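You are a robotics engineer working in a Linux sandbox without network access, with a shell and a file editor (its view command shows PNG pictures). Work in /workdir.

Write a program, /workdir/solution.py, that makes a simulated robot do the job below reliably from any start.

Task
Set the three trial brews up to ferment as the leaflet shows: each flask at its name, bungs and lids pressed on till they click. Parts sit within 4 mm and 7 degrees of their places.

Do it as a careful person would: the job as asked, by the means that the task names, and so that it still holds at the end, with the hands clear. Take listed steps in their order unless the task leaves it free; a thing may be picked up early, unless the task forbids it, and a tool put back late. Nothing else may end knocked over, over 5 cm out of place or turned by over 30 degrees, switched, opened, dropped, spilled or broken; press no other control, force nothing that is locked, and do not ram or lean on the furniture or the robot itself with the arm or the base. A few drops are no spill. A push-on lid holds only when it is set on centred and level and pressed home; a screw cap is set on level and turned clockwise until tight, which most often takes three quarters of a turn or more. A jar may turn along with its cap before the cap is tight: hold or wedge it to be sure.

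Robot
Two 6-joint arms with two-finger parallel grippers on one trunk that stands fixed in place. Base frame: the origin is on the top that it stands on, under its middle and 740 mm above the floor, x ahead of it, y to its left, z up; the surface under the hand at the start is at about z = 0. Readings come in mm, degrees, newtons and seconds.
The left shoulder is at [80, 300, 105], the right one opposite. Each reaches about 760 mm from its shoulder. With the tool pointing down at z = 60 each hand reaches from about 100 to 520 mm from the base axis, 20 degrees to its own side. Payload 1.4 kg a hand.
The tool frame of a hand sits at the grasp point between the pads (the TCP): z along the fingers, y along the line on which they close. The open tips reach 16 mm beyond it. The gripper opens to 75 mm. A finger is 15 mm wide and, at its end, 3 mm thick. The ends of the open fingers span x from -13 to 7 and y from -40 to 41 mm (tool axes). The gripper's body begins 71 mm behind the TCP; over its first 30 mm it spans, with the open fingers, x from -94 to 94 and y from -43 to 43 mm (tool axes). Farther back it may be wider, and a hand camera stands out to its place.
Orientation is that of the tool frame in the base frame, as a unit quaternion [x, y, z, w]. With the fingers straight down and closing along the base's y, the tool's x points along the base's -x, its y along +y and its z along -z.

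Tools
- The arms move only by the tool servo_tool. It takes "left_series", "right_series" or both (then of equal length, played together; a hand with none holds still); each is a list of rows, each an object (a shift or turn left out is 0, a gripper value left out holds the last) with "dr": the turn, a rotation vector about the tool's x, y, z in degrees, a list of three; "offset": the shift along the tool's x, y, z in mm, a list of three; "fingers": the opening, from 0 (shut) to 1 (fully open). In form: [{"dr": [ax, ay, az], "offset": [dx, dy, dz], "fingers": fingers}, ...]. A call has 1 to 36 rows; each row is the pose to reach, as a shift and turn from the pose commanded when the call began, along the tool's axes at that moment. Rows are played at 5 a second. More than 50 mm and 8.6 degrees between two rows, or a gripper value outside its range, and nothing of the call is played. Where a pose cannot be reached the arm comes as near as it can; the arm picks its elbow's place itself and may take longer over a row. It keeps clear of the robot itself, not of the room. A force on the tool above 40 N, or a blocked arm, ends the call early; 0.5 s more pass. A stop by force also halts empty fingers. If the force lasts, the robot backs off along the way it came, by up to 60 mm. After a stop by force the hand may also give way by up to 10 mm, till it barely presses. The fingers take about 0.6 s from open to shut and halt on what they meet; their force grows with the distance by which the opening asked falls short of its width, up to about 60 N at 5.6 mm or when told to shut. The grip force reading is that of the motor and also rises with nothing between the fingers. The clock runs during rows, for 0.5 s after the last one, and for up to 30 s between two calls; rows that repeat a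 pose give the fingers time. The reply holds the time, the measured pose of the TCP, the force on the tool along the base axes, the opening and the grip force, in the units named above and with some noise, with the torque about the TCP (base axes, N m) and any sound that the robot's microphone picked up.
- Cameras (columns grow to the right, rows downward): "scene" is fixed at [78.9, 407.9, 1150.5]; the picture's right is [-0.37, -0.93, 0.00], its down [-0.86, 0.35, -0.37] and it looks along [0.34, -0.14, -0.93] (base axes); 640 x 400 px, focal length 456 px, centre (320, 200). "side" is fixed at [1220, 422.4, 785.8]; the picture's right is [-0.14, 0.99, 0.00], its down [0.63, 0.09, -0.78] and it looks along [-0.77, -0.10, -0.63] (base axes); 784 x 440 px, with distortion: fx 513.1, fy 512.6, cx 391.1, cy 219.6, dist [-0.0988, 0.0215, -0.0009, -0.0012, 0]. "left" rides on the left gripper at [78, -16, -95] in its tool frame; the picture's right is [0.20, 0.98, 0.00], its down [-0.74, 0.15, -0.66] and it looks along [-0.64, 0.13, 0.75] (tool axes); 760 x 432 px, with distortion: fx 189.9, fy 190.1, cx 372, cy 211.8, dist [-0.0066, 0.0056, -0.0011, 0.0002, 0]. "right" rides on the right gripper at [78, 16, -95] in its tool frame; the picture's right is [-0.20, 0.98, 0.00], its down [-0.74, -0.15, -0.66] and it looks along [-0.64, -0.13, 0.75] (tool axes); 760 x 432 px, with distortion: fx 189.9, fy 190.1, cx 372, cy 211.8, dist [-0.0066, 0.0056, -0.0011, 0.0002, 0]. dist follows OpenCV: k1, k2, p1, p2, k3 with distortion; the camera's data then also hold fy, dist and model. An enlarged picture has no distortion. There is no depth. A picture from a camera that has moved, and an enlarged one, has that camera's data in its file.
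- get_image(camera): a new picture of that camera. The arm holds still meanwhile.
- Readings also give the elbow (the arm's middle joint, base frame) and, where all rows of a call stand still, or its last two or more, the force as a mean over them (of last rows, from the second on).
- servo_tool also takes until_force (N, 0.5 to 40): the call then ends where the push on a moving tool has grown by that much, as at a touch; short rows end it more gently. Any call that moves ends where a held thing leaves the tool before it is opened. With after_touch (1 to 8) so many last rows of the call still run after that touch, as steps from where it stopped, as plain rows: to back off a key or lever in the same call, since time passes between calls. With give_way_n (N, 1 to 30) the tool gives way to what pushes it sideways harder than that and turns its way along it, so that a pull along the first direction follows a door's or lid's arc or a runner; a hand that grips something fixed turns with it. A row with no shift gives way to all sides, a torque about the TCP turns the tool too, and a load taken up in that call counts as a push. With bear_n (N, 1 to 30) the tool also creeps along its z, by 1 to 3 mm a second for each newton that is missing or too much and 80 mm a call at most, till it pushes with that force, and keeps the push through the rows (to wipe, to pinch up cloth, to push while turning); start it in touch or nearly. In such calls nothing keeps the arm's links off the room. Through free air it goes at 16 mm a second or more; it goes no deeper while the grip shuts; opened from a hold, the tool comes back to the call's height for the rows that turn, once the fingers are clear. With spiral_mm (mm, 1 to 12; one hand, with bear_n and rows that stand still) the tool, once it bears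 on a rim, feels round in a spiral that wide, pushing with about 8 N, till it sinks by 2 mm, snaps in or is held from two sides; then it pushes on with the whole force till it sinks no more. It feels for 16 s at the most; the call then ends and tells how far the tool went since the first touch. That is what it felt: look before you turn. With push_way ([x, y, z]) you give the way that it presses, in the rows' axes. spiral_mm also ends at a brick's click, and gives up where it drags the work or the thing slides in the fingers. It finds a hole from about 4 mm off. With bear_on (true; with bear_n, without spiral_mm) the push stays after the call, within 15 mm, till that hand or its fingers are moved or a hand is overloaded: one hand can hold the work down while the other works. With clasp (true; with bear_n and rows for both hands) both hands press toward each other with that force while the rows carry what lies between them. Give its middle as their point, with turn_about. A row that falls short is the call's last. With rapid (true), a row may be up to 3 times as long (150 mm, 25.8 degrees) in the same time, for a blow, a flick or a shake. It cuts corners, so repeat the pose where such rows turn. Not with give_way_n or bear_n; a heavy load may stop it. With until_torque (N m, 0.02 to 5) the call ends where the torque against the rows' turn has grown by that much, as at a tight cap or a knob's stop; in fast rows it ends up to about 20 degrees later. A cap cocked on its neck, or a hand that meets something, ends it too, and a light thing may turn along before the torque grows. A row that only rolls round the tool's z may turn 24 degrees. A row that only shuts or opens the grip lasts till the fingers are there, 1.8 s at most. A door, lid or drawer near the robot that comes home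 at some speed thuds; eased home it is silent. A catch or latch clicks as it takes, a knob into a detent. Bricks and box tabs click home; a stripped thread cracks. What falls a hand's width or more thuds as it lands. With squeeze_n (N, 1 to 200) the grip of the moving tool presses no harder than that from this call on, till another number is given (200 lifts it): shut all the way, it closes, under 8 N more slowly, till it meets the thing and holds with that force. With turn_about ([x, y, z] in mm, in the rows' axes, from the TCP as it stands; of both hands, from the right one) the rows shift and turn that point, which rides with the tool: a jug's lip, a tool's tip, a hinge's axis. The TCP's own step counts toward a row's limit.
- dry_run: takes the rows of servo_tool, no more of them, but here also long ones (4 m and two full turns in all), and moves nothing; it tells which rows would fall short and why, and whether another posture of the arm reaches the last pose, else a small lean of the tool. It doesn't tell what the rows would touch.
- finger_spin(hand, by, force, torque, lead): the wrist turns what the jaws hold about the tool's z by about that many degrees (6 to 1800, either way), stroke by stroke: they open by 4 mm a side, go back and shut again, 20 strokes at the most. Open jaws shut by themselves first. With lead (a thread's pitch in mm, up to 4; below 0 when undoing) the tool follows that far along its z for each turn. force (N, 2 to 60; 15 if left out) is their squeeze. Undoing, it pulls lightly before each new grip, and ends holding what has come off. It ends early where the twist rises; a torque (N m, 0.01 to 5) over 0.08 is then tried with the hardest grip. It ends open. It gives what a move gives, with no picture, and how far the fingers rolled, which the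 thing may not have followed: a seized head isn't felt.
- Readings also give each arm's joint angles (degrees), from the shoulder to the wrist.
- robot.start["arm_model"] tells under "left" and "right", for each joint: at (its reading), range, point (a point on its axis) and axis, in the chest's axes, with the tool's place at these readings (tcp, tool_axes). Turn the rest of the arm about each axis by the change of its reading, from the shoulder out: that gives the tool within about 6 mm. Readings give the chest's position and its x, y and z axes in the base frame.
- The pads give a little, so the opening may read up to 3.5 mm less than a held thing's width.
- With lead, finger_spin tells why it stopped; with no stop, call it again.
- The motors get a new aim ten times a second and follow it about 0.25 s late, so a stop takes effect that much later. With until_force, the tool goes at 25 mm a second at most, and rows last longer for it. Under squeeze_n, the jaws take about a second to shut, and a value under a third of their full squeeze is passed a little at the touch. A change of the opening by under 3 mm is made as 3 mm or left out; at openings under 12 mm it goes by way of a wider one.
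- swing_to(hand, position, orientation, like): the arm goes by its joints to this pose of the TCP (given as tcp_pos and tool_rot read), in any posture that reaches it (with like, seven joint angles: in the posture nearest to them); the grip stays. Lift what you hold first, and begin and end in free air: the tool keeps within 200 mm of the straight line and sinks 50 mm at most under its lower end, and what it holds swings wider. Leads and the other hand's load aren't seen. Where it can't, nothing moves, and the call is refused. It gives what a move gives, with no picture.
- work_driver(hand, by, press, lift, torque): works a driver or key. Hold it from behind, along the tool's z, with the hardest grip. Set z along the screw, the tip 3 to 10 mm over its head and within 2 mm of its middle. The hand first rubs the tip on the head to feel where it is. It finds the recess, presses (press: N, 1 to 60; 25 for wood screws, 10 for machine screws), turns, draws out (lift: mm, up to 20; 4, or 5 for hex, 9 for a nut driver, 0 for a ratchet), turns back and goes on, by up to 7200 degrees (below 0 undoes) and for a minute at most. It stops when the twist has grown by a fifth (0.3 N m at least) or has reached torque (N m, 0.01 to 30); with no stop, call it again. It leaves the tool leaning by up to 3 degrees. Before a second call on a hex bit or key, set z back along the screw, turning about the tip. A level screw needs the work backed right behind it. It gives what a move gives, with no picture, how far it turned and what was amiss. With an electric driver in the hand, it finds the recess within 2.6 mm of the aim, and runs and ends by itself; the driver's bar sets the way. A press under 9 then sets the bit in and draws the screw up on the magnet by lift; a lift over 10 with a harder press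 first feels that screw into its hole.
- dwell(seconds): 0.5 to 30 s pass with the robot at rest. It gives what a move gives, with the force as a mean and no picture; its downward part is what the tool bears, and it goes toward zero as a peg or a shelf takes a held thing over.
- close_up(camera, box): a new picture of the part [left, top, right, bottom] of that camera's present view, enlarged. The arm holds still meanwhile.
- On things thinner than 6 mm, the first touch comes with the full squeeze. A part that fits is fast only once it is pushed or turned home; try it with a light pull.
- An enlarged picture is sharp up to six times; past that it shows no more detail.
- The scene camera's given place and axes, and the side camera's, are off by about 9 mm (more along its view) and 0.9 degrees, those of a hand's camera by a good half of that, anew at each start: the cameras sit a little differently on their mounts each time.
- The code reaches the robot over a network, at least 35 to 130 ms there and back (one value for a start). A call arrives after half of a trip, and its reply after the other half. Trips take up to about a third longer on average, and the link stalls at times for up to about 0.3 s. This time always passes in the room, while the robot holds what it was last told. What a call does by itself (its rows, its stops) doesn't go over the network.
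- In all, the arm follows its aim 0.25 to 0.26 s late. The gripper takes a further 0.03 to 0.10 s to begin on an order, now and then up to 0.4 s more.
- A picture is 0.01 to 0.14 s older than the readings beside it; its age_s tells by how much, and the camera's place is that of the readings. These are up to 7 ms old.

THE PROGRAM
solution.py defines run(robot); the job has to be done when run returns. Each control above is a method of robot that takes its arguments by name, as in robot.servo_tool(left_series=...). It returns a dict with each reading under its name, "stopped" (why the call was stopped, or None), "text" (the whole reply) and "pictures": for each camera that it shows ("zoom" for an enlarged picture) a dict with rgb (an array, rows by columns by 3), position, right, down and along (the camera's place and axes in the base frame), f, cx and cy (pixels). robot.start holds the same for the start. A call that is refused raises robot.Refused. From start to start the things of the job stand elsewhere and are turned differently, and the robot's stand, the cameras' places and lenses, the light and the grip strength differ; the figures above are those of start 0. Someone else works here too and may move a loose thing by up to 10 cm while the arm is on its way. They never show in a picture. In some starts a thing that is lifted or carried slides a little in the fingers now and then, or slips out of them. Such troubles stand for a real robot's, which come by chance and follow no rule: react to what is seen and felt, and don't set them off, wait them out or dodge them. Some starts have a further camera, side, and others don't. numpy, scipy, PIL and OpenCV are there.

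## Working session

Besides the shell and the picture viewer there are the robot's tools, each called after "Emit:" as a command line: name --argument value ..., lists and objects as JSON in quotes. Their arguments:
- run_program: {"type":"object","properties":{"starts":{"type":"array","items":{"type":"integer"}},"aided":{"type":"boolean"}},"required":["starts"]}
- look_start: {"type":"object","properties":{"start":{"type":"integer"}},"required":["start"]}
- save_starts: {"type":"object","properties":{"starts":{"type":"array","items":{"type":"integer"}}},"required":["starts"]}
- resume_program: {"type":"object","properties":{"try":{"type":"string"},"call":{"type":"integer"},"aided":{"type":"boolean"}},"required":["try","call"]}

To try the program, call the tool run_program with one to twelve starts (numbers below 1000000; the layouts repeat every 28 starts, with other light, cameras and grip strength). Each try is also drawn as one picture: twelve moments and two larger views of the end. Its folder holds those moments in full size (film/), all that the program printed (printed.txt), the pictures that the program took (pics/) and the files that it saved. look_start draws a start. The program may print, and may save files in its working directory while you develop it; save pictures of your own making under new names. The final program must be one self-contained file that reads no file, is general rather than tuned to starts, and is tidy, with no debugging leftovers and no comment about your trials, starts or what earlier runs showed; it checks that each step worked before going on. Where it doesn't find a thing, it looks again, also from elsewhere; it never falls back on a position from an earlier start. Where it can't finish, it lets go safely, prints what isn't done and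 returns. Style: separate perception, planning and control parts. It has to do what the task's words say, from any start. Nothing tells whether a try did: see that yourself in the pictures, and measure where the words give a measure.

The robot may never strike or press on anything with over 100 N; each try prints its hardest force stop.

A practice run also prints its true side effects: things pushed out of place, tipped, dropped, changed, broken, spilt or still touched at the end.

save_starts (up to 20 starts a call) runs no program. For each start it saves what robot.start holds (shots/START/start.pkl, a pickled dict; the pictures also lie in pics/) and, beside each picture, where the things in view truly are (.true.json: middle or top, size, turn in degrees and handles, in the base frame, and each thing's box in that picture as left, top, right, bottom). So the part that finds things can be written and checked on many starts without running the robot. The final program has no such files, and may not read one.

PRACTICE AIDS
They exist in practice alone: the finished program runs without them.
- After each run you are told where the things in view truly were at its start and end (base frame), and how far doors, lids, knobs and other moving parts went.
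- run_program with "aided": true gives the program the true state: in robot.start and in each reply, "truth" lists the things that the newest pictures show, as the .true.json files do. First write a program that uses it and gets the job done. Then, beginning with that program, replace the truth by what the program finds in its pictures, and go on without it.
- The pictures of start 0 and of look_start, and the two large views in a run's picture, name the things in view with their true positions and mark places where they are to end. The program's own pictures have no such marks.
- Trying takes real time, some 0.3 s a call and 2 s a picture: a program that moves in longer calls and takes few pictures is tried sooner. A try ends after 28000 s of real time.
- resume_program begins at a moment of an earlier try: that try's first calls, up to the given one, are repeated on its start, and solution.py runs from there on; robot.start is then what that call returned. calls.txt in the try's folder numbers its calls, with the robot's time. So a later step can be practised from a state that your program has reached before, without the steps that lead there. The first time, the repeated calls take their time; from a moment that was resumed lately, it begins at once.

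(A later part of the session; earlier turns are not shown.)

Emit:
run_program --starts '[143,171,159,187,138,166,158,140,150,139,132,134]' --aided false

```text
start 143: the program ran to its end; ended at 1038 s after 885 calls; force stops 0; side effects: none; picture: runs/083_start143/film.png
truly, at the start (base frame, mm): flask stand middle [403.0, 304.0, 12.0], turned -132.0 degrees; cider flask middle [598.0, 512.0, 78.0], turned -131.0 degrees; plum wine flask middle [778.0, 423.0, 78.0], turned -121.0 degrees; ginger beer flask middle [702.0, 560.0, 78.0], turned -157.0 degrees; catch jar middle [603.0, 233.0, 58.0], turned -141.0 degrees; airlock cup middle [389.0, 55.0, 52.0], turned -125.0 degrees; airlock float middle [188.0, 180.0, 15.0], turned -149.0 degrees; airlock cup middle [349.0, -3.0, 52.0], turned -125.0 degrees; airlock float middle [131.0, 245.0, 15.0], turned -123.0 degrees; blow-off tube middle [345.0, -91.0, 88.0], turned 145.0 degrees; bored bung middle [255.0, 80.0, 14.0], turned -149.0 degrees; bored bung middle [205.0, 19.0, 14.0], turned -136.0 degrees; bored bung middle [118.0, -38.0, 14.0], turned -137.0 degrees; airlock lid middle [58.0, 96.0, 6.0], turned -126.0 degrees; airlock lid middle [126.0, 59.0, 6.0], turned -144.0 degrees; airlock holder middle [346.0, -7.0, 35.0], turned -125.0 degrees
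truly, at the end (base frame, mm): flask stand middle [403.0, 304.0, 12.0], turned -132.0 degrees; cider flask middle [503.0, 408.0, 86.0], turned -121.0 degrees; plum wine flask middle [434.0, 329.0, 86.0], turned -157.0 degrees; ginger beer flask middle [364.0, 250.0, 86.0], turned 169.0 degrees; catch jar middle [301.0, 185.0, 66.0], turned -164.0 degrees; airlock cup middle [503.0, 408.0, 195.0], turned -76.0 degrees; airlock float middle [434.0, 329.0, 203.0], turned -161.0 degrees; airlock cup middle [435.0, 329.0, 195.0], turned -5.0 degrees; airlock float middle [503.0, 408.0, 203.0], turned 30.0 degrees; blow-off tube middle [335.0, 220.0, 140.0], turned -134.0 degrees; bored bung middle [364.0, 250.0, 161.0], turned -101.0 degrees; bored bung middle [434.0, 329.0, 161.0], turned -67.0 degrees; bored bung middle [503.0, 408.0, 161.0], turned -31.0 degrees; airlock lid middle [503.0, 408.0, 235.0], turned 56.0 degrees; airlock lid middle [435.0, 329.0, 235.0], turned -102.0 degrees; airlock holder middle [346.0, -6.0, 35.0], turned -125.0 degrees
own ci 0.5,-2.0 pl 0.3,0.6 gi -0.7,1.0 wa 2.3,-0.4
placed 14 calls 885 sim 1038 real 1965 wait 1828 ["656 put: the float isn't where it was", "659 recover: the float isn't where it was"]

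start 171: the program ran to its end; ended at 1097 s after 906 calls; force stops 0; side effects: none; picture: runs/083_start171/film.png
truly, at the start (base frame, mm): flask stand middle [403.0, 304.0, 12.0], turned -132.0 degrees; cider flask middle [598.0, 512.0, 78.0], turned -131.0 degrees; plum wine flask middle [778.0, 423.0, 78.0], turned -121.0 degrees; ginger beer flask middle [702.0, 560.0, 78.0], turned -157.0 degrees; catch jar middle [603.0, 233.0, 58.0], turned -141.0 degrees; airlock cup middle [389.0, 55.0, 52.0], turned -125.0 degrees; airlock float middle [188.0, 180.0, 15.0], turned -149.0 degrees; airlock cup middle [349.0, -3.0, 52.0], turned -125.0 degrees; airlock float middle [131.0, 245.0, 15.0], turned -123.0 degrees; blow-off tube middle [345.0, -91.0, 88.0], turned 145.0 degrees; bored bung middle [255.0, 80.0, 14.0], turned -149.0 degrees; bored bung middle [205.0, 19.0, 14.0], turned -136.0 degrees; bored bung middle [118.0, -38.0, 14.0], turned -137.0 degrees; airlock lid middle [58.0, 96.0, 6.0], turned -126.0 degrees; airlock lid middle [126.0, 59.0, 6.0], turned -144.0 degrees; airlock holder middle [346.0, -7.0, 35.0], turned -125.0 degrees
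truly, at the end (base frame, mm): flask stand middle [403.0, 304.0, 12.0], turned -132.0 degrees; cider flask middle [503.0, 408.0, 86.0], turned -129.0 degrees; plum wine flask middle [434.0, 332.0, 86.0], turned -155.0 degrees; ginger beer flask middle [361.0, 251.0, 86.0], turned 170.0 degrees; catch jar middle [302.0, 185.0, 66.0], turned -157.0 degrees; airlock cup middle [504.0, 408.0, 195.0], turned -77.0 degrees; airlock float middle [436.0, 330.0, 203.0], turned -161.0 degrees; airlock cup middle [434.0, 332.0, 195.0], turned -3.0 degrees; airlock float middle [505.0, 408.0, 203.0], turned -40.0 degrees; blow-off tube middle [333.0, 221.0, 140.0], turned -133.0 degrees; bored bung middle [361.0, 251.0, 161.0], turned -100.0 degrees; bored bung middle [434.0, 332.0, 161.0], turned -65.0 degrees; bored bung middle [503.0, 408.0, 161.0], turned -39.0 degrees; airlock lid middle [504.0, 408.0, 235.0], turned 57.0 degrees; airlock lid middle [434.0, 332.0, 235.0], turned -101.0 degrees; airlock holder middle [345.0, -6.0, 35.0], turned -125.0 degrees
own ci 0.5,-0.3 pl -1.4,-0.2 gi -1.1,0.8 wa 1.7,0.0
placed 14 calls 906 sim 1097 real 2021 wait 1886 ["471 confirm: the bung doesn't sit as it should"]

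start 159: the program ran to its end; ended at 1052 s after 934 calls; force stops 0; side effects: none; picture: runs/083_start159/film.png
truly, at the start (base frame, mm): flask stand middle [413.0, 319.0, 12.0], turned -125.0 degrees; cider flask middle [611.0, 535.0, 78.0], turned -140.0 degrees; plum wine flask middle [735.0, 504.0, 78.0], turned -129.0 degrees; ginger beer flask middle [599.0, 665.0, 78.0], turned -120.0 degrees; catch jar middle [634.0, 226.0, 58.0], turned -102.0 degrees; airlock cup middle [292.0, -25.0, 52.0], turned -99.0 degrees; airlock float middle [276.0, 113.0, 15.0], turned -115.0 degrees; airlock cup middle [282.0, -95.0, 52.0], turned -99.0 degrees; airlock float middle [155.0, 279.0, 15.0], turned -108.0 degrees; blow-off tube middle [317.0, -176.0, 88.0], turned 171.0 degrees; bored bung middle [371.0, 19.0, 14.0], turned -159.0 degrees; bored bung middle [195.0, 67.0, 14.0], turned -156.0 degrees; bored bung middle [129.0, -40.0, 14.0], turned -153.0 degrees; airlock lid middle [53.0, 143.0, 6.0], turned -165.0 degrees; airlock lid middle [97.0, 48.0, 6.0], turned -173.0 degrees; airlock holder middle [281.0, -100.0, 35.0], turned -99.0 degrees
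truly, at the end (base frame, mm): flask stand middle [413.0, 319.0, 12.0], turned -125.0 degrees; cider flask middle [501.0, 432.0, 86.0], turned -136.0 degrees; plum wine flask middle [440.0, 349.0, 86.0], turned -173.0 degrees; ginger beer flask middle [380.0, 262.0, 86.0], turned 171.0 degrees; catch jar middle [327.0, 188.0, 66.0], turned -112.0 degrees; airlock cup middle [440.0, 349.0, 195.0], turned -24.0 degrees; airlock float middle [439.0, 350.0, 203.0], turned -92.0 degrees; airlock cup middle [501.0, 432.0, 195.0], turned -21.0 degrees; airlock float middle [502.0, 433.0, 203.0], turned -16.0 degrees; blow-off tube middle [355.0, 228.0, 140.0], turned -127.0 degrees; bored bung middle [501.0, 432.0, 161.0], turned -46.0 degrees; bored bung middle [380.0, 262.0, 161.0], turned -99.0 degrees; bored bung middle [440.0, 349.0, 161.0], turned -83.0 degrees; airlock lid middle [501.0, 432.0, 235.0], turned -11.0 degrees; airlock lid middle [440.0, 349.0, 235.0], turned -26.0 degrees; airlock holder middle [280.0, -97.0, 35.0], turned -99.0 degrees
own ci 0.9,0.6 pl -0.7,-1.2 gi -1.7,-1.1 wa 1.7,-0.5
placed 14 calls 934 sim 1052 real 1891 wait 1772 []

start 187: the program ran to its end; ended at 1071 s after 952 calls; force stops 0; side effects: none; picture: runs/083_start187/film.png
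truly, at the start (base frame, mm): flask stand middle [413.0, 319.0, 12.0], turned -125.0 degrees; cider flask middle [611.0, 535.0, 78.0], turned -140.0 degrees; plum wine flask middle [735.0, 504.0, 78.0], turned -129.0 degrees; ginger beer flask middle [599.0, 665.0, 78.0], turned -120.0 degrees; catch jar middle [634.0, 226.0, 58.0], turned -102.0 degrees; airlock cup middle [292.0, -25.0, 52.0], turned -99.0 degrees; airlock float middle [276.0, 113.0, 15.0], turned -115.0 degrees; airlock cup middle [282.0, -95.0, 52.0], turned -99.0 degrees; airlock float middle [155.0, 279.0, 15.0], turned -108.0 degrees; blow-off tube middle [317.0, -176.0, 88.0], turned 171.0 degrees; bored bung middle [371.0, 19.0, 14.0], turned -159.0 degrees; bored bung middle [195.0, 67.0, 14.0], turned -156.0 degrees; bored bung middle [129.0, -40.0, 14.0], turned -153.0 degrees; airlock lid middle [53.0, 143.0, 6.0], turned -165.0 degrees; airlock lid middle [97.0, 48.0, 6.0], turned -173.0 degrees; airlock holder middle [281.0, -100.0, 35.0], turned -99.0 degrees
truly, at the end (base frame, mm): flask stand middle [413.0, 319.0, 12.0], turned -125.0 degrees; cider flask middle [500.0, 435.0, 86.0], turned -160.0 degrees; plum wine flask middle [441.0, 351.0, 86.0], turned -160.0 degrees; ginger beer flask middle [379.0, 262.0, 86.0], turned 167.0 degrees; catch jar middle [327.0, 189.0, 66.0], turned -112.0 degrees; airlock cup middle [441.0, 351.0, 195.0], turned -30.0 degrees; airlock float middle [441.0, 351.0, 203.0], turned -94.0 degrees; airlock cup middle [500.0, 435.0, 195.0], turned -18.0 degrees; airlock float middle [499.0, 435.0, 203.0], turned -32.0 degrees; blow-off tube middle [354.0, 228.0, 140.0], turned -126.0 degrees; bored bung middle [500.0, 435.0, 161.0], turned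 -70.0 degrees; bored bung middle [379.0, 262.0, 161.0], turned -103.0 degrees; bored bung middle [441.0, 351.0, 161.0], turned -70.0 degrees; airlock lid middle [500.0, 435.0, 235.0], turned -143.0 degrees; airlock lid middle [441.0, 351.0, 235.0], turned -16.0 degrees; airlock holder middle [281.0, -99.0, 35.0], turned -99.0 degrees
own ci -0.1,-1.6 pl -0.8,-1.1 gi -1.5,-1.1 wa 2.2,-1.7
placed 14 calls 952 sim 1071 real 2050 wait 1922 ["535 confirm: the bung doesn't sit as it should"]

start 138: the program ran to its end; ended at 1045 s after 915 calls; force stops 0; side effects: none; picture: runs/083_start138/film.png
truly, at the start (base frame, mm): flask stand middle [447.0, 273.0, 12.0], turned -132.0 degrees; cider flask middle [584.0, 537.0, 78.0], turned -152.0 degrees; plum wine flask middle [755.0, 383.0, 78.0], turned -142.0 degrees; ginger beer flask middle [731.0, 552.0, 78.0], turned -155.0 degrees; catch jar middle [599.0, 244.0, 58.0], turned -109.0 degrees; airlock cup middle [280.0, 1.0, 52.0], turned -125.0 degrees; airlock float middle [188.0, 142.0, 15.0], turned -116.0 degrees; airlock cup middle [239.0, -56.0, 52.0], turned -125.0 degrees; airlock float middle [102.0, 154.0, 15.0], turned -124.0 degrees; blow-off tube middle [234.0, -145.0, 88.0], turned 145.0 degrees; bored bung middle [234.0, 74.0, 14.0], turned -124.0 degrees; bored bung middle [186.0, 31.0, 14.0], turned -103.0 degrees; bored bung middle [98.0, -40.0, 14.0], turned -134.0 degrees; airlock lid middle [122.0, 216.0, 6.0], turned -124.0 degrees; airlock lid middle [-42.0, 99.0, 6.0], turned -112.0 degrees; airlock holder middle [236.0, -60.0, 35.0], turned -125.0 degrees
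truly, at the end (base frame, mm): flask stand middle [447.0, 273.0, 12.0], turned -132.0 degrees; cider flask middle [546.0, 377.0, 86.0], turned -171.0 degrees; plum wine flask middle [478.0, 299.0, 86.0], turned -156.0 degrees; ginger beer flask middle [405.0, 220.0, 86.0], turned 169.0 degrees; catch jar middle [346.0, 153.0, 66.0], turned -132.0 degrees; airlock cup middle [478.0, 300.0, 195.0], turned -40.0 degrees; airlock float middle [479.0, 300.0, 203.0], turned -26.0 degrees; airlock cup middle [546.0, 377.0, 195.0], turned -36.0 degrees; airlock float middle [548.0, 377.0, 203.0], turned 16.0 degrees; blow-off tube middle [378.0, 189.0, 140.0], turned -132.0 degrees; bored bung middle [478.0, 299.0, 161.0], turned -66.0 degrees; bored bung middle [405.0, 220.0, 161.0], turned -11.0 degrees; bored bung middle [546.0, 377.0, 161.0], turned 9.0 degrees; airlock lid middle [546.0, 377.0, 235.0], turned -51.0 degrees; airlock lid middle [478.0, 300.0, 235.0], turned -13.0 degrees; airlock holder middle [237.0, -59.0, 35.0], turned -125.0 degrees
own ci 0.8,-1.4 pl -0.7,-0.6 gi 1.3,-1.2 wa 1.7,-0.7
placed 14 calls 915 sim 1045 real 1881 wait 1757 ["900 confirm: the tube doesn't sit as it should"]

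start 166: the program ran to its end; ended at 971 s after 896 calls; force stops 0; side effects: none; picture: runs/083_start166/film.png
truly, at the start (base frame, mm): flask stand middle [447.0, 273.0, 12.0], turned -132.0 degrees; cider flask middle [584.0, 537.0, 78.0], turned -152.0 degrees; plum wine flask middle [755.0, 383.0, 78.0], turned -142.0 degrees; ginger beer flask middle [731.0, 552.0, 78.0], turned -155.0 degrees; catch jar middle [599.0, 244.0, 58.0], turned -109.0 degrees; airlock cup middle [280.0, 1.0, 52.0], turned -125.0 degrees; airlock float middle [188.0, 142.0, 15.0], turned -116.0 degrees; airlock cup middle [239.0, -56.0, 52.0], turned -125.0 degrees; airlock float middle [102.0, 154.0, 15.0], turned -124.0 degrees; blow-off tube middle [234.0, -145.0, 88.0], turned 145.0 degrees; bored bung middle [234.0, 74.0, 14.0], turned -124.0 degrees; bored bung middle [186.0, 31.0, 14.0], turned -103.0 degrees; bored bung middle [98.0, -40.0, 14.0], turned -134.0 degrees; airlock lid middle [122.0, 216.0, 6.0], turned -124.0 degrees; airlock lid middle [-42.0, 99.0, 6.0], turned -112.0 degrees; airlock holder middle [236.0, -60.0, 35.0], turned -125.0 degrees
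truly, at the end (base frame, mm): flask stand middle [447.0, 273.0, 12.0], turned -132.0 degrees; cider flask middle [546.0, 377.0, 86.0], turned -175.0 degrees; plum wine flask middle [476.0, 298.0, 86.0], turned -170.0 degrees; ginger beer flask middle [406.0, 221.0, 86.0], turned 170.0 degrees; catch jar middle [346.0, 153.0, 66.0], turned -133.0 degrees; airlock cup middle [476.0, 299.0, 195.0], turned -39.0 degrees; airlock float middle [476.0, 299.0, 203.0], turned -30.0 degrees; airlock cup middle [547.0, 377.0, 195.0], turned -39.0 degrees; airlock float middle [549.0, 379.0, 203.0], turned 6.0 degrees; blow-off tube middle [378.0, 189.0, 140.0], turned -131.0 degrees; bored bung middle [476.0, 298.0, 161.0], turned -80.0 degrees; bored bung middle [406.0, 221.0, 161.0], turned -10.0 degrees; bored bung middle [546.0, 377.0, 161.0], turned 5.0 degrees; airlock lid middle [547.0, 377.0, 235.0], turned -113.0 degrees; airlock lid middle [476.0, 299.0, 235.0], turned -10.0 degrees; airlock holder middle [237.0, -59.0, 35.0], turned -125.0 degrees
own ci 0.9,-0.6 pl 1.1,-0.4 gi -1.5,1.7 wa 1.8,-0.5
placed 14 calls 896 sim 971 real 1820 wait 1695 []

start 158: the program ran to its end; ended at 1113 s after 939 calls; force stops 0; side effects: none; picture: runs/083_start158/film.png
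truly, at the start (base frame, mm): flask stand middle [426.0, 295.0, 12.0], turned -125.0 degrees; cider flask middle [544.0, 593.0, 78.0], turned -131.0 degrees; plum wine flask middle [702.0, 459.0, 78.0], turned -153.0 degrees; ginger beer flask middle [672.0, 621.0, 78.0], turned -122.0 degrees; catch jar middle [708.0, 335.0, 58.0], turned -131.0 degrees; airlock cup middle [386.0, -43.0, 52.0], turned -170.0 degrees; airlock float middle [134.0, 234.0, 15.0], turned -147.0 degrees; airlock cup middle [317.0, -55.0, 52.0], turned -170.0 degrees; airlock float middle [162.0, 200.0, 15.0], turned -163.0 degrees; blow-off tube middle [251.0, -114.0, 88.0], turned 100.0 degrees; bored bung middle [264.0, 71.0, 14.0], turned -138.0 degrees; bored bung middle [192.0, 54.0, 14.0], turned -139.0 degrees; bored bung middle [108.0, -50.0, 14.0], turned -123.0 degrees; airlock lid middle [47.0, 143.0, 6.0], turned -161.0 degrees; airlock lid middle [101.0, 95.0, 6.0], turned -115.0 degrees; airlock holder middle [312.0, -55.0, 35.0], turned -170.0 degrees
truly, at the end (base frame, mm): flask stand middle [426.0, 295.0, 12.0], turned -125.0 degrees; cider flask middle [512.0, 410.0, 86.0], turned -171.0 degrees; plum wine flask middle [452.0, 325.0, 86.0], turned 179.0 degrees; ginger beer flask middle [393.0, 241.0, 86.0], turned 160.0 degrees; catch jar middle [339.0, 165.0, 66.0], turned 149.0 degrees; airlock cup middle [451.0, 325.0, 195.0], turned -52.0 degrees; airlock float middle [513.0, 410.0, 203.0], turned -108.0 degrees; airlock cup middle [513.0, 410.0, 195.0], turned -98.0 degrees; airlock float middle [454.0, 325.0, 203.0], turned -66.0 degrees; blow-off tube middle [368.0, 205.0, 142.0], turned -125.0 degrees; bored bung middle [452.0, 325.0, 161.0], turned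 -91.0 degrees; bored bung middle [393.0, 241.0, 161.0], turned -110.0 degrees; bored bung middle [512.0, 410.0, 161.0], turned 9.0 degrees; airlock lid middle [513.0, 410.0, 235.0], turned -21.0 degrees; airlock lid middle [451.0, 325.0, 235.0], turned 7.0 degrees; airlock holder middle [312.0, -54.0, 35.0], turned -171.0 degrees
own ci 0.8,-1.0 pl -0.0,-1.6 gi -1.9,0.1 wa 1.6,-0.1
placed 14 calls 939 sim 1113 real 1988 wait 1853 ['90 glide: stopped in row 7 (left hand): the held thing left the tool; the comman', '109 glide: stopped in row 7 (left hand): the held thing left the tool; the comman', "630 take: the float isn't where it was"]

start 140: the program ran to its end; ended at 1056 s after 931 calls; force stops 0; side effects: none; picture: runs/083_start140/film.png
truly, at the start (base frame, mm): flask stand middle [441.0, 209.0, 12.0], turned -139.0 degrees; cider flask middle [576.0, 471.0, 78.0], turned -145.0 degrees; plum wine flask middle [725.0, 341.0, 78.0], turned -140.0 degrees; ginger beer flask middle [659.0, 579.0, 78.0], turned -106.0 degrees; catch jar middle [628.0, 212.0, 58.0], turned -134.0 degrees; airlock cup middle [347.0, -99.0, 52.0], turned -99.0 degrees; airlock float middle [253.0, 36.0, 15.0], turned -136.0 degrees; airlock cup middle [335.0, -168.0, 52.0], turned -99.0 degrees; airlock float middle [94.0, 69.0, 15.0], turned -147.0 degrees; blow-off tube middle [371.0, -247.0, 88.0], turned 174.0 degrees; bored bung middle [391.0, -5.0, 14.0], turned -153.0 degrees; bored bung middle [277.0, -21.0, 14.0], turned -101.0 degrees; bored bung middle [168.0, -124.0, 14.0], turned -133.0 degrees; airlock lid middle [141.0, -39.0, 6.0], turned -133.0 degrees; airlock lid middle [128.0, -183.0, 6.0], turned -140.0 degrees; airlock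 holder middle [335.0, -172.0, 35.0], turned -99.0 degrees
truly, at the end (base frame, mm): flask stand middle [441.0, 209.0, 12.0], turned -139.0 degrees; cider flask middle [552.0, 300.0, 86.0], turned 177.0 degrees; plum wine flask middle [472.0, 231.0, 86.0], turned -152.0 degrees; ginger beer flask middle [394.0, 162.0, 86.0], turned -167.0 degrees; catch jar middle [326.0, 103.0, 66.0], turned -162.0 degrees; airlock cup middle [473.0, 231.0, 195.0], turned -46.0 degrees; airlock float middle [472.0, 231.0, 203.0], turned -107.0 degrees; airlock cup middle [553.0, 300.0, 195.0], turned -29.0 degrees; airlock float middle [553.0, 300.0, 203.0], turned -23.0 degrees; blow-off tube middle [362.0, 135.0, 141.0], turned -138.0 degrees; bored bung middle [552.0, 300.0, 161.0], turned -93.0 degrees; bored bung middle [472.0, 231.0, 161.0], turned -62.0 degrees; bored bung middle [394.0, 162.0, 162.0], turned -77.0 degrees; airlock lid middle [473.0, 231.0, 235.0], turned -57.0 degrees; airlock lid middle [553.0, 300.0, 235.0], turned -31.0 degrees; airlock holder middle [331.0, -168.0, 35.0], turned -100.0 degrees
own ci 0.5,-1.0 pl 0.5,-1.0 gi -0.3,0.3 wa 1.9,-0.7
placed 14 calls 931 sim 1056 real 1945 wait 1817 ['401 put: the bung catches on the way in']

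start 150: the program ran to its end; ended at 884 s after 786 calls; force stops 0; side effects: none; picture: runs/083_start150/film.png
truly, at the start (base frame, mm): flask stand middle [447.0, 267.0, 12.0], turned -141.0 degrees; cider flask middle [602.0, 536.0, 78.0], turned -152.0 degrees; plum wine flask middle [788.0, 448.0, 78.0], turned -123.0 degrees; ginger beer flask middle [706.0, 610.0, 78.0], turned -119.0 degrees; catch jar middle [681.0, 297.0, 58.0], turned -144.0 degrees; airlock cup middle [395.0, -37.0, 52.0], turned -112.0 degrees; airlock float middle [269.0, 239.0, 15.0], turned -120.0 degrees; airlock cup middle [369.0, -102.0, 52.0], turned -112.0 degrees; airlock float middle [146.0, 87.0, 15.0], turned -115.0 degrees; blow-off tube middle [384.0, -189.0, 88.0], turned 158.0 degrees; bored bung middle [295.0, 68.0, 14.0], turned -104.0 degrees; bored bung middle [206.0, -18.0, 14.0], turned -132.0 degrees; bored bung middle [202.0, -98.0, 14.0], turned -141.0 degrees; airlock lid middle [126.0, 23.0, 6.0], turned -113.0 degrees; airlock lid middle [95.0, -62.0, 6.0], turned -121.0 degrees; airlock holder middle [367.0, -106.0, 35.0], turned -112.0 degrees
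truly, at the end (base frame, mm): flask stand middle [447.0, 267.0, 12.0], turned -140.0 degrees; cider flask middle [561.0, 354.0, 86.0], turned 164.0 degrees; plum wine flask middle [482.0, 289.0, 86.0], turned -176.0 degrees; ginger beer flask middle [398.0, 221.0, 86.0], turned -149.0 degrees; catch jar middle [330.0, 163.0, 66.0], turned -162.0 degrees; airlock cup middle [482.0, 289.0, 195.0], turned -47.0 degrees; airlock float middle [563.0, 354.0, 203.0], turned -62.0 degrees; airlock cup middle [561.0, 353.0, 195.0], turned -90.0 degrees; airlock float middle [482.0, 289.0, 203.0], turned -12.0 degrees; blow-off tube middle [383.0, -187.0, 88.0], turned 158.0 degrees; bored bung middle [561.0, 354.0, 161.0], turned -106.0 degrees; bored bung middle [482.0, 289.0, 161.0], turned -86.0 degrees; bored bung middle [398.0, 221.0, 161.0], turned -59.0 degrees; airlock lid middle [482.0, 289.0, 235.0], turned -10.0 degrees; airlock lid middle [379.0, -68.0, 38.0], turned 1.0 degrees; airlock holder middle [365.0, -105.0, 35.0], turned -111.0 degrees
Stopped, because the lid isn't where it was. Not in place: lid (cider), tube (ginger).
own ci 1.8,-1.8 pl -0.8,-0.2 gi -1.7,0.1 wa 1.9,-0.9
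placed 12 calls 786 sim 884 real 1615 wait 1505 ["119 glide: the arm can't reach there", "706 take: the lid isn't where it was", "717 take: the lid isn't where it was", "728 take: the lid isn't where it was", "739 take: the lid isn't where it was", "751 take: the lid isn't where it was", "762 take: the lid isn't where it was", "773 take: the lid isn't where it was"]

start 139: the program ran to its end; ended at 443 s after 691 calls; force stops 0; side effects: tb flask on the floor; picture: runs/083_start139/film.png
truly, at the start (base frame, mm): flask stand middle [436.0, 89.0, 12.0], turned -175.0 degrees; cider flask middle [712.0, 81.0, 78.0], turned -152.0 degrees; plum wine flask middle [805.0, -77.0, 78.0], turned 171.0 degrees; ginger beer flask middle [800.0, 194.0, 78.0], turned -152.0 degrees; catch jar middle [573.0, -113.0, 58.0], turned -173.0 degrees; airlock cup middle [299.0, -122.0, 52.0], turned 166.0 degrees; airlock float middle [326.0, 210.0, 15.0], turned -175.0 degrees; airlock cup middle [231.0, -106.0, 52.0], turned 166.0 degrees; airlock float middle [221.0, 216.0, 15.0], turned -146.0 degrees; blow-off tube middle [147.0, -133.0, 88.0], turned 76.0 degrees; bored bung middle [165.0, 20.0, 14.0], turned 170.0 degrees; bored bung middle [101.0, 37.0, 14.0], turned 177.0 degrees; bored bung middle [45.0, -77.0, 14.0], turned -173.0 degrees; airlock lid middle [187.0, 85.0, 6.0], turned -173.0 degrees; airlock lid middle [-12.0, 200.0, 6.0], turned -150.0 degrees; leaflet middle [551.0, -296.0, 133.0], turned 175.0 degrees
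truly, at the end (base frame, mm): flask stand middle [436.0, 89.0, 12.0], turned -175.0 degrees; cider flask middle [110.0, 1676.0, -704.0], turned 128.0 degrees; plum wine flask middle [805.0, -77.0, 78.0], turned 171.0 degrees; ginger beer flask middle [374.0, 78.0, 86.0], turned 172.0 degrees; catch jar middle [281.0, 70.0, 66.0], turned 171.0 degrees; airlock cup middle [299.0, -122.0, 52.0], turned 166.0 degrees; airlock float middle [326.0, 210.0, 15.0], turned -175.0 degrees; airlock cup middle [231.0, -106.0, 52.0], turned 166.0 degrees; airlock float middle [221.0, 216.0, 15.0], turned -146.0 degrees; blow-off tube middle [147.0, -133.0, 88.0], turned 76.0 degrees; bored bung middle [165.0, 20.0, 14.0], turned 170.0 degrees; bored bung middle [101.0, 37.0, 14.0], turned 177.0 degrees; bored bung middle [45.0, -77.0, 14.0], turned -173.0 degrees; airlock lid middle [187.0, 85.0, 6.0], turned -173.0 degrees; airlock lid middle [-12.0, 200.0, 6.0], turned -150.0 degrees; leaflet middle [547.0, -279.0, 133.0], turned 171.0 degrees
Stopped, because the cider isn't where it was. Not in place: plum (plum), cider (cider), bung (ginger), bung (plum), bung (cider), cup (plum), cup (cider), float (plum), float (cider), lid (plum), lid (cider), tube (ginger).
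own gi -2.8,0.2 wa 1.6,0.1
placed 2 calls 691 sim 443 real 1124 wait 1007 ['63 glide: stopped in row 8 (left hand): the held thing left the tool; the comman', '204 put: stopped (left hand): the held thing left the tool; the commanded pose ', "309 find: the cider can't be found", "325 take: the cider isn't where it was", "429 find: the cider can't be found", "445 take: the cider isn't where it was", "554 find: the cider can't be found", "572 take: the cider isn't where it was"]

start 132: the program ran to its end; ended at 1023 s after 847 calls; force stops 0; side effects: none; picture: runs/083_start132/film.png
truly, at the start (base frame, mm): flask stand middle [434.0, 287.0, 12.0], turned -117.0 degrees; cider flask middle [655.0, 473.0, 78.0], turned -126.0 degrees; plum wine flask middle [802.0, 350.0, 78.0], turned -110.0 degrees; ginger beer flask middle [562.0, 566.0, 78.0], turned -173.0 degrees; catch jar middle [712.0, 397.0, 58.0], turned -164.0 degrees; airlock cup middle [318.0, -39.0, 52.0], turned -125.0 degrees; airlock float middle [339.0, 45.0, 15.0], turned -166.0 degrees; airlock cup middle [278.0, -96.0, 52.0], turned -125.0 degrees; airlock float middle [137.0, 202.0, 15.0], turned -110.0 degrees; blow-off tube middle [274.0, -185.0, 88.0], turned 145.0 degrees; bored bung middle [422.0, 50.0, 14.0], turned -168.0 degrees; bored bung middle [226.0, -8.0, 14.0], turned -126.0 degrees; bored bung middle [156.0, -69.0, 14.0], turned -123.0 degrees; airlock lid middle [117.0, 131.0, 6.0], turned -124.0 degrees; airlock lid middle [95.0, -4.0, 6.0], turned -130.0 degrees; airlock holder middle [275.0, -100.0, 35.0], turned -125.0 degrees
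truly, at the end (base frame, mm): flask stand middle [434.0, 287.0, 12.0], turned -117.0 degrees; cider flask middle [503.0, 413.0, 86.0], turned -138.0 degrees; plum wine flask middle [457.0, 323.0, 86.0], turned -105.0 degrees; ginger beer flask middle [409.0, 225.0, 86.0], turned 139.0 degrees; catch jar middle [367.0, 145.0, 66.0], turned 132.0 degrees; airlock cup middle [457.0, 323.0, 195.0], turned -37.0 degrees; airlock float middle [459.0, 323.0, 203.0], turned -143.0 degrees; airlock cup middle [504.0, 413.0, 195.0], turned -22.0 degrees; airlock float middle [504.0, 414.0, 203.0], turned -38.0 degrees; blow-off tube middle [389.0, 188.0, 140.0], turned -119.0 degrees; bored bung middle [503.0, 413.0, 161.0], turned -138.0 degrees; bored bung middle [457.0, 323.0, 161.0], turned -105.0 degrees; bored bung middle [409.0, 225.0, 161.0], turned -41.0 degrees; airlock lid middle [504.0, 413.0, 235.0], turned 40.0 degrees; airlock lid middle [457.0, 323.0, 235.0], turned 37.0 degrees; airlock holder middle [275.0, -99.0, 35.0], turned -125.0 degrees
own ci 0.5,-0.6 pl -0.8,1.0 gi -0.9,0.2 wa 1.7,-1.2
placed 14 calls 847 sim 1023 real 1860 wait 1738 ['161 glide: stopped (left hand): the held thing left the tool; the commanded pose ']

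start 134: the program ran to its end; ended at 870 s after 766 calls; force stops 0; side effects: none; picture: runs/083_start134/film.png
truly, at the start (base frame, mm): flask stand middle [432.0, 242.0, 12.0], turned -135.0 degrees; cider flask middle [566.0, 483.0, 78.0], turned -140.0 degrees; plum wine flask middle [772.0, 435.0, 78.0], turned -140.0 degrees; ginger beer flask middle [644.0, 563.0, 78.0], turned -159.0 degrees; catch jar middle [635.0, 410.0, 58.0], turned -99.0 degrees; airlock cup middle [397.0, 6.0, 52.0], turned -141.0 degrees; airlock float middle [238.0, 94.0, 15.0], turned -159.0 degrees; airlock cup middle [343.0, -39.0, 52.0], turned -141.0 degrees; airlock float middle [215.0, 184.0, 15.0], turned -153.0 degrees; blow-off tube middle [315.0, -123.0, 88.0], turned 129.0 degrees; bored bung middle [281.0, 56.0, 14.0], turned -141.0 degrees; bored bung middle [234.0, 20.0, 14.0], turned -136.0 degrees; bored bung middle [162.0, -49.0, 14.0], turned -128.0 degrees; airlock lid middle [73.0, 88.0, 6.0], turned -121.0 degrees; airlock lid middle [147.0, -151.0, 6.0], turned -121.0 degrees; airlock holder middle [339.0, -42.0, 35.0], turned -141.0 degrees
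truly, at the end (base frame, mm): flask stand middle [432.0, 242.0, 12.0], turned -135.0 degrees; cider flask middle [536.0, 340.0, 86.0], turned -164.0 degrees; plum wine flask middle [462.0, 267.0, 86.0], turned -168.0 degrees; ginger beer flask middle [389.0, 193.0, 86.0], turned -162.0 degrees; catch jar middle [325.0, 127.0, 66.0], turned -163.0 degrees; airlock cup middle [536.0, 341.0, 195.0], turned -103.0 degrees; airlock float middle [538.0, 342.0, 203.0], turned -180.0 degrees; airlock cup middle [462.0, 267.0, 195.0], turned -26.0 degrees; airlock float middle [461.0, 267.0, 203.0], turned -162.0 degrees; blow-off tube middle [359.0, 163.0, 141.0], turned -134.0 degrees; bored bung middle [536.0, 340.0, 161.0], turned -164.0 degrees; bored bung middle [462.0, 267.0, 161.0], turned -168.0 degrees; bored bung middle [389.0, 193.0, 161.0], turned -72.0 degrees; airlock lid middle [536.0, 341.0, 235.0], turned -71.0 degrees; airlock lid middle [462.0, 267.0, 235.0], turned -30.0 degrees; apple pulp bag middle [-292.0, -658.0, 49.0], turned -135.0 degrees
own ci 0.8,-0.3 pl 0.8,0.3 gi -0.9,-1.2 wa 2.0,0.1
placed 14 calls 766 sim 870 real 1652 wait 1544 []
```

```bash
cd /workdir; ls; wc -l src/*; ls runs | tail -15; cut -c1-150 runs/083_start150/log.txt | grep -v "round\| miss \| bear " | tail -60
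```

```text
__pycache__
out
pics
runs
shots
solution.py
src
src_058
src_071
src_077
src_081
start0
tools
   226 src/a_base.py
   406 src/b_shapes.py
   197 src/c_edges.py
   227 src/d_world.py
   253 src/e_eyes.py
   272 src/f_find.py
   222 src/g_plan.py
   317 src/h_grips.py
   201 src/i_control.py
   373 src/j_handle.py
   209 src/k_task.py
  2903 total
081_start130
081_start131
082_start131
083_start132
083_start134
083_start138
083_start139
083_start140
083_start143
083_start150
083_start158
083_start159
083_start166
083_start171
083_start187
  [728] left lid NO 27/33 at [-39.1  -1.2  31.7] tilt 1.1
  FAIL take the lid isn't where it was
[728 t822] recover the lid isn't where it was
 [729 t825] find lid
  [730] scene holder 52/52 at [ 355.2 -108.9    0.1] tilt 0.2
  [731] scene lid 71/74 at [-39.2  -1.2  31.7] tilt 1.1
[731 t825] place lid:ci
 chose ('lid', 'cider') 0.69 [369.  -72.1]
 [731 t825] park R 1.22
 [731 t825] take L lid h-38/p50 on cup
  [736] left lid 49/52 at [-39.1  -1.1  31.7] tilt 1.0
  [739] left lid NO 26/33 at [-39.1  -1.1  31.7] tilt 1.0
  FAIL take the lid isn't where it was
[739 t833] recover the lid isn't where it was
 [740 t836] find lid
  [741] scene holder 52/52 at [ 355.4 -108.7    0.1] tilt 0.2
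  [742] scene lid 76/76 at [-39.1  -1.1  31.7] tilt 1.0
[742 t836] place lid:ci
 chose ('lid', 'cider') 0.83 [369.1 -72. ]
 [742 t836] park R 1.22
 [742 t836] take L lid h-53/p55 on cup
  [747] left lid NO 29/33 at [-39.1  -1.1  31.7] tilt 1.0
  [748] scene lid 62/73 at [-39.1  -1.5  31.5] tilt 1.4
  [751] left lid NO 15/17 at [-39.1  -1.5  31.5] tilt 1.4
  FAIL take the lid isn't where it was
[751 t843] recover the lid isn't where it was
 [752 t846] find lid
  [753] scene holder 53/53 at [ 355.3 -108.6    0.1] tilt 0.2
  [754] scene lid 64/74 at [-39.1  -1.7  31.2] tilt 2.8
[754 t846] place lid:ci
 chose ('lid', 'cider') 0.81 [368.5 -71.7]
 [754 t846] park R 1.22
 [754 t846] take L lid h-68/p50 on cup
  [759] left lid 34/49 at [-37.5   0.6  30.6] tilt 0.8
  [762] left lid NO 33/34 at [-37.5   0.6  30.6] tilt 0.8
  FAIL take the lid isn't where it was
[762 t854] recover the lid isn't where it was
 [763 t857] find lid
  [764] scene holder 51/52 at [ 355.2 -108.4    0.1] tilt 0.2
  [765] scene lid 78/77 at [-39.   -1.   29.8] tilt 0.6
[765 t857] place lid:ci
 chose ('lid', 'cider') 0.87 [369.  -71.8]
 [765 t857] park R 1.22
 [765 t857] take L lid h-46/p50 on cup
  [770] left lid 49/50 at [-38.9  -0.9  31.4] tilt 0.8
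  [773] left lid NO 27/32 at [-38.9  -0.9  31.4] tilt 0.8
  FAIL take the lid isn't where it was
[773 t865] recover the lid isn't where it was
 [774 t868] find lid
  [775] scene holder 54/54 at [ 355.3 -108.3    0.1] tilt 0.2
  [776] scene lid 72/76 at [-39.1  -1.   31.4] tilt 0.8
[776 t868] place lid:ci
 chose ('lid', 'cider') 0.68 [369.1 -71.7]
 [776 t868] park R 1.22
 [776 t868] take L lid h-53/p50 on cup
  [781] left lid 51/52 at [-39.   -0.9  31.4] tilt 0.8
  [784] left lid NO 27/34 at [-39.   -0.9  31.4] tilt 0.8
  FAIL take the lid isn't where it was
[784 t875] park L 1.22
[786 t884] park R 1.22
```

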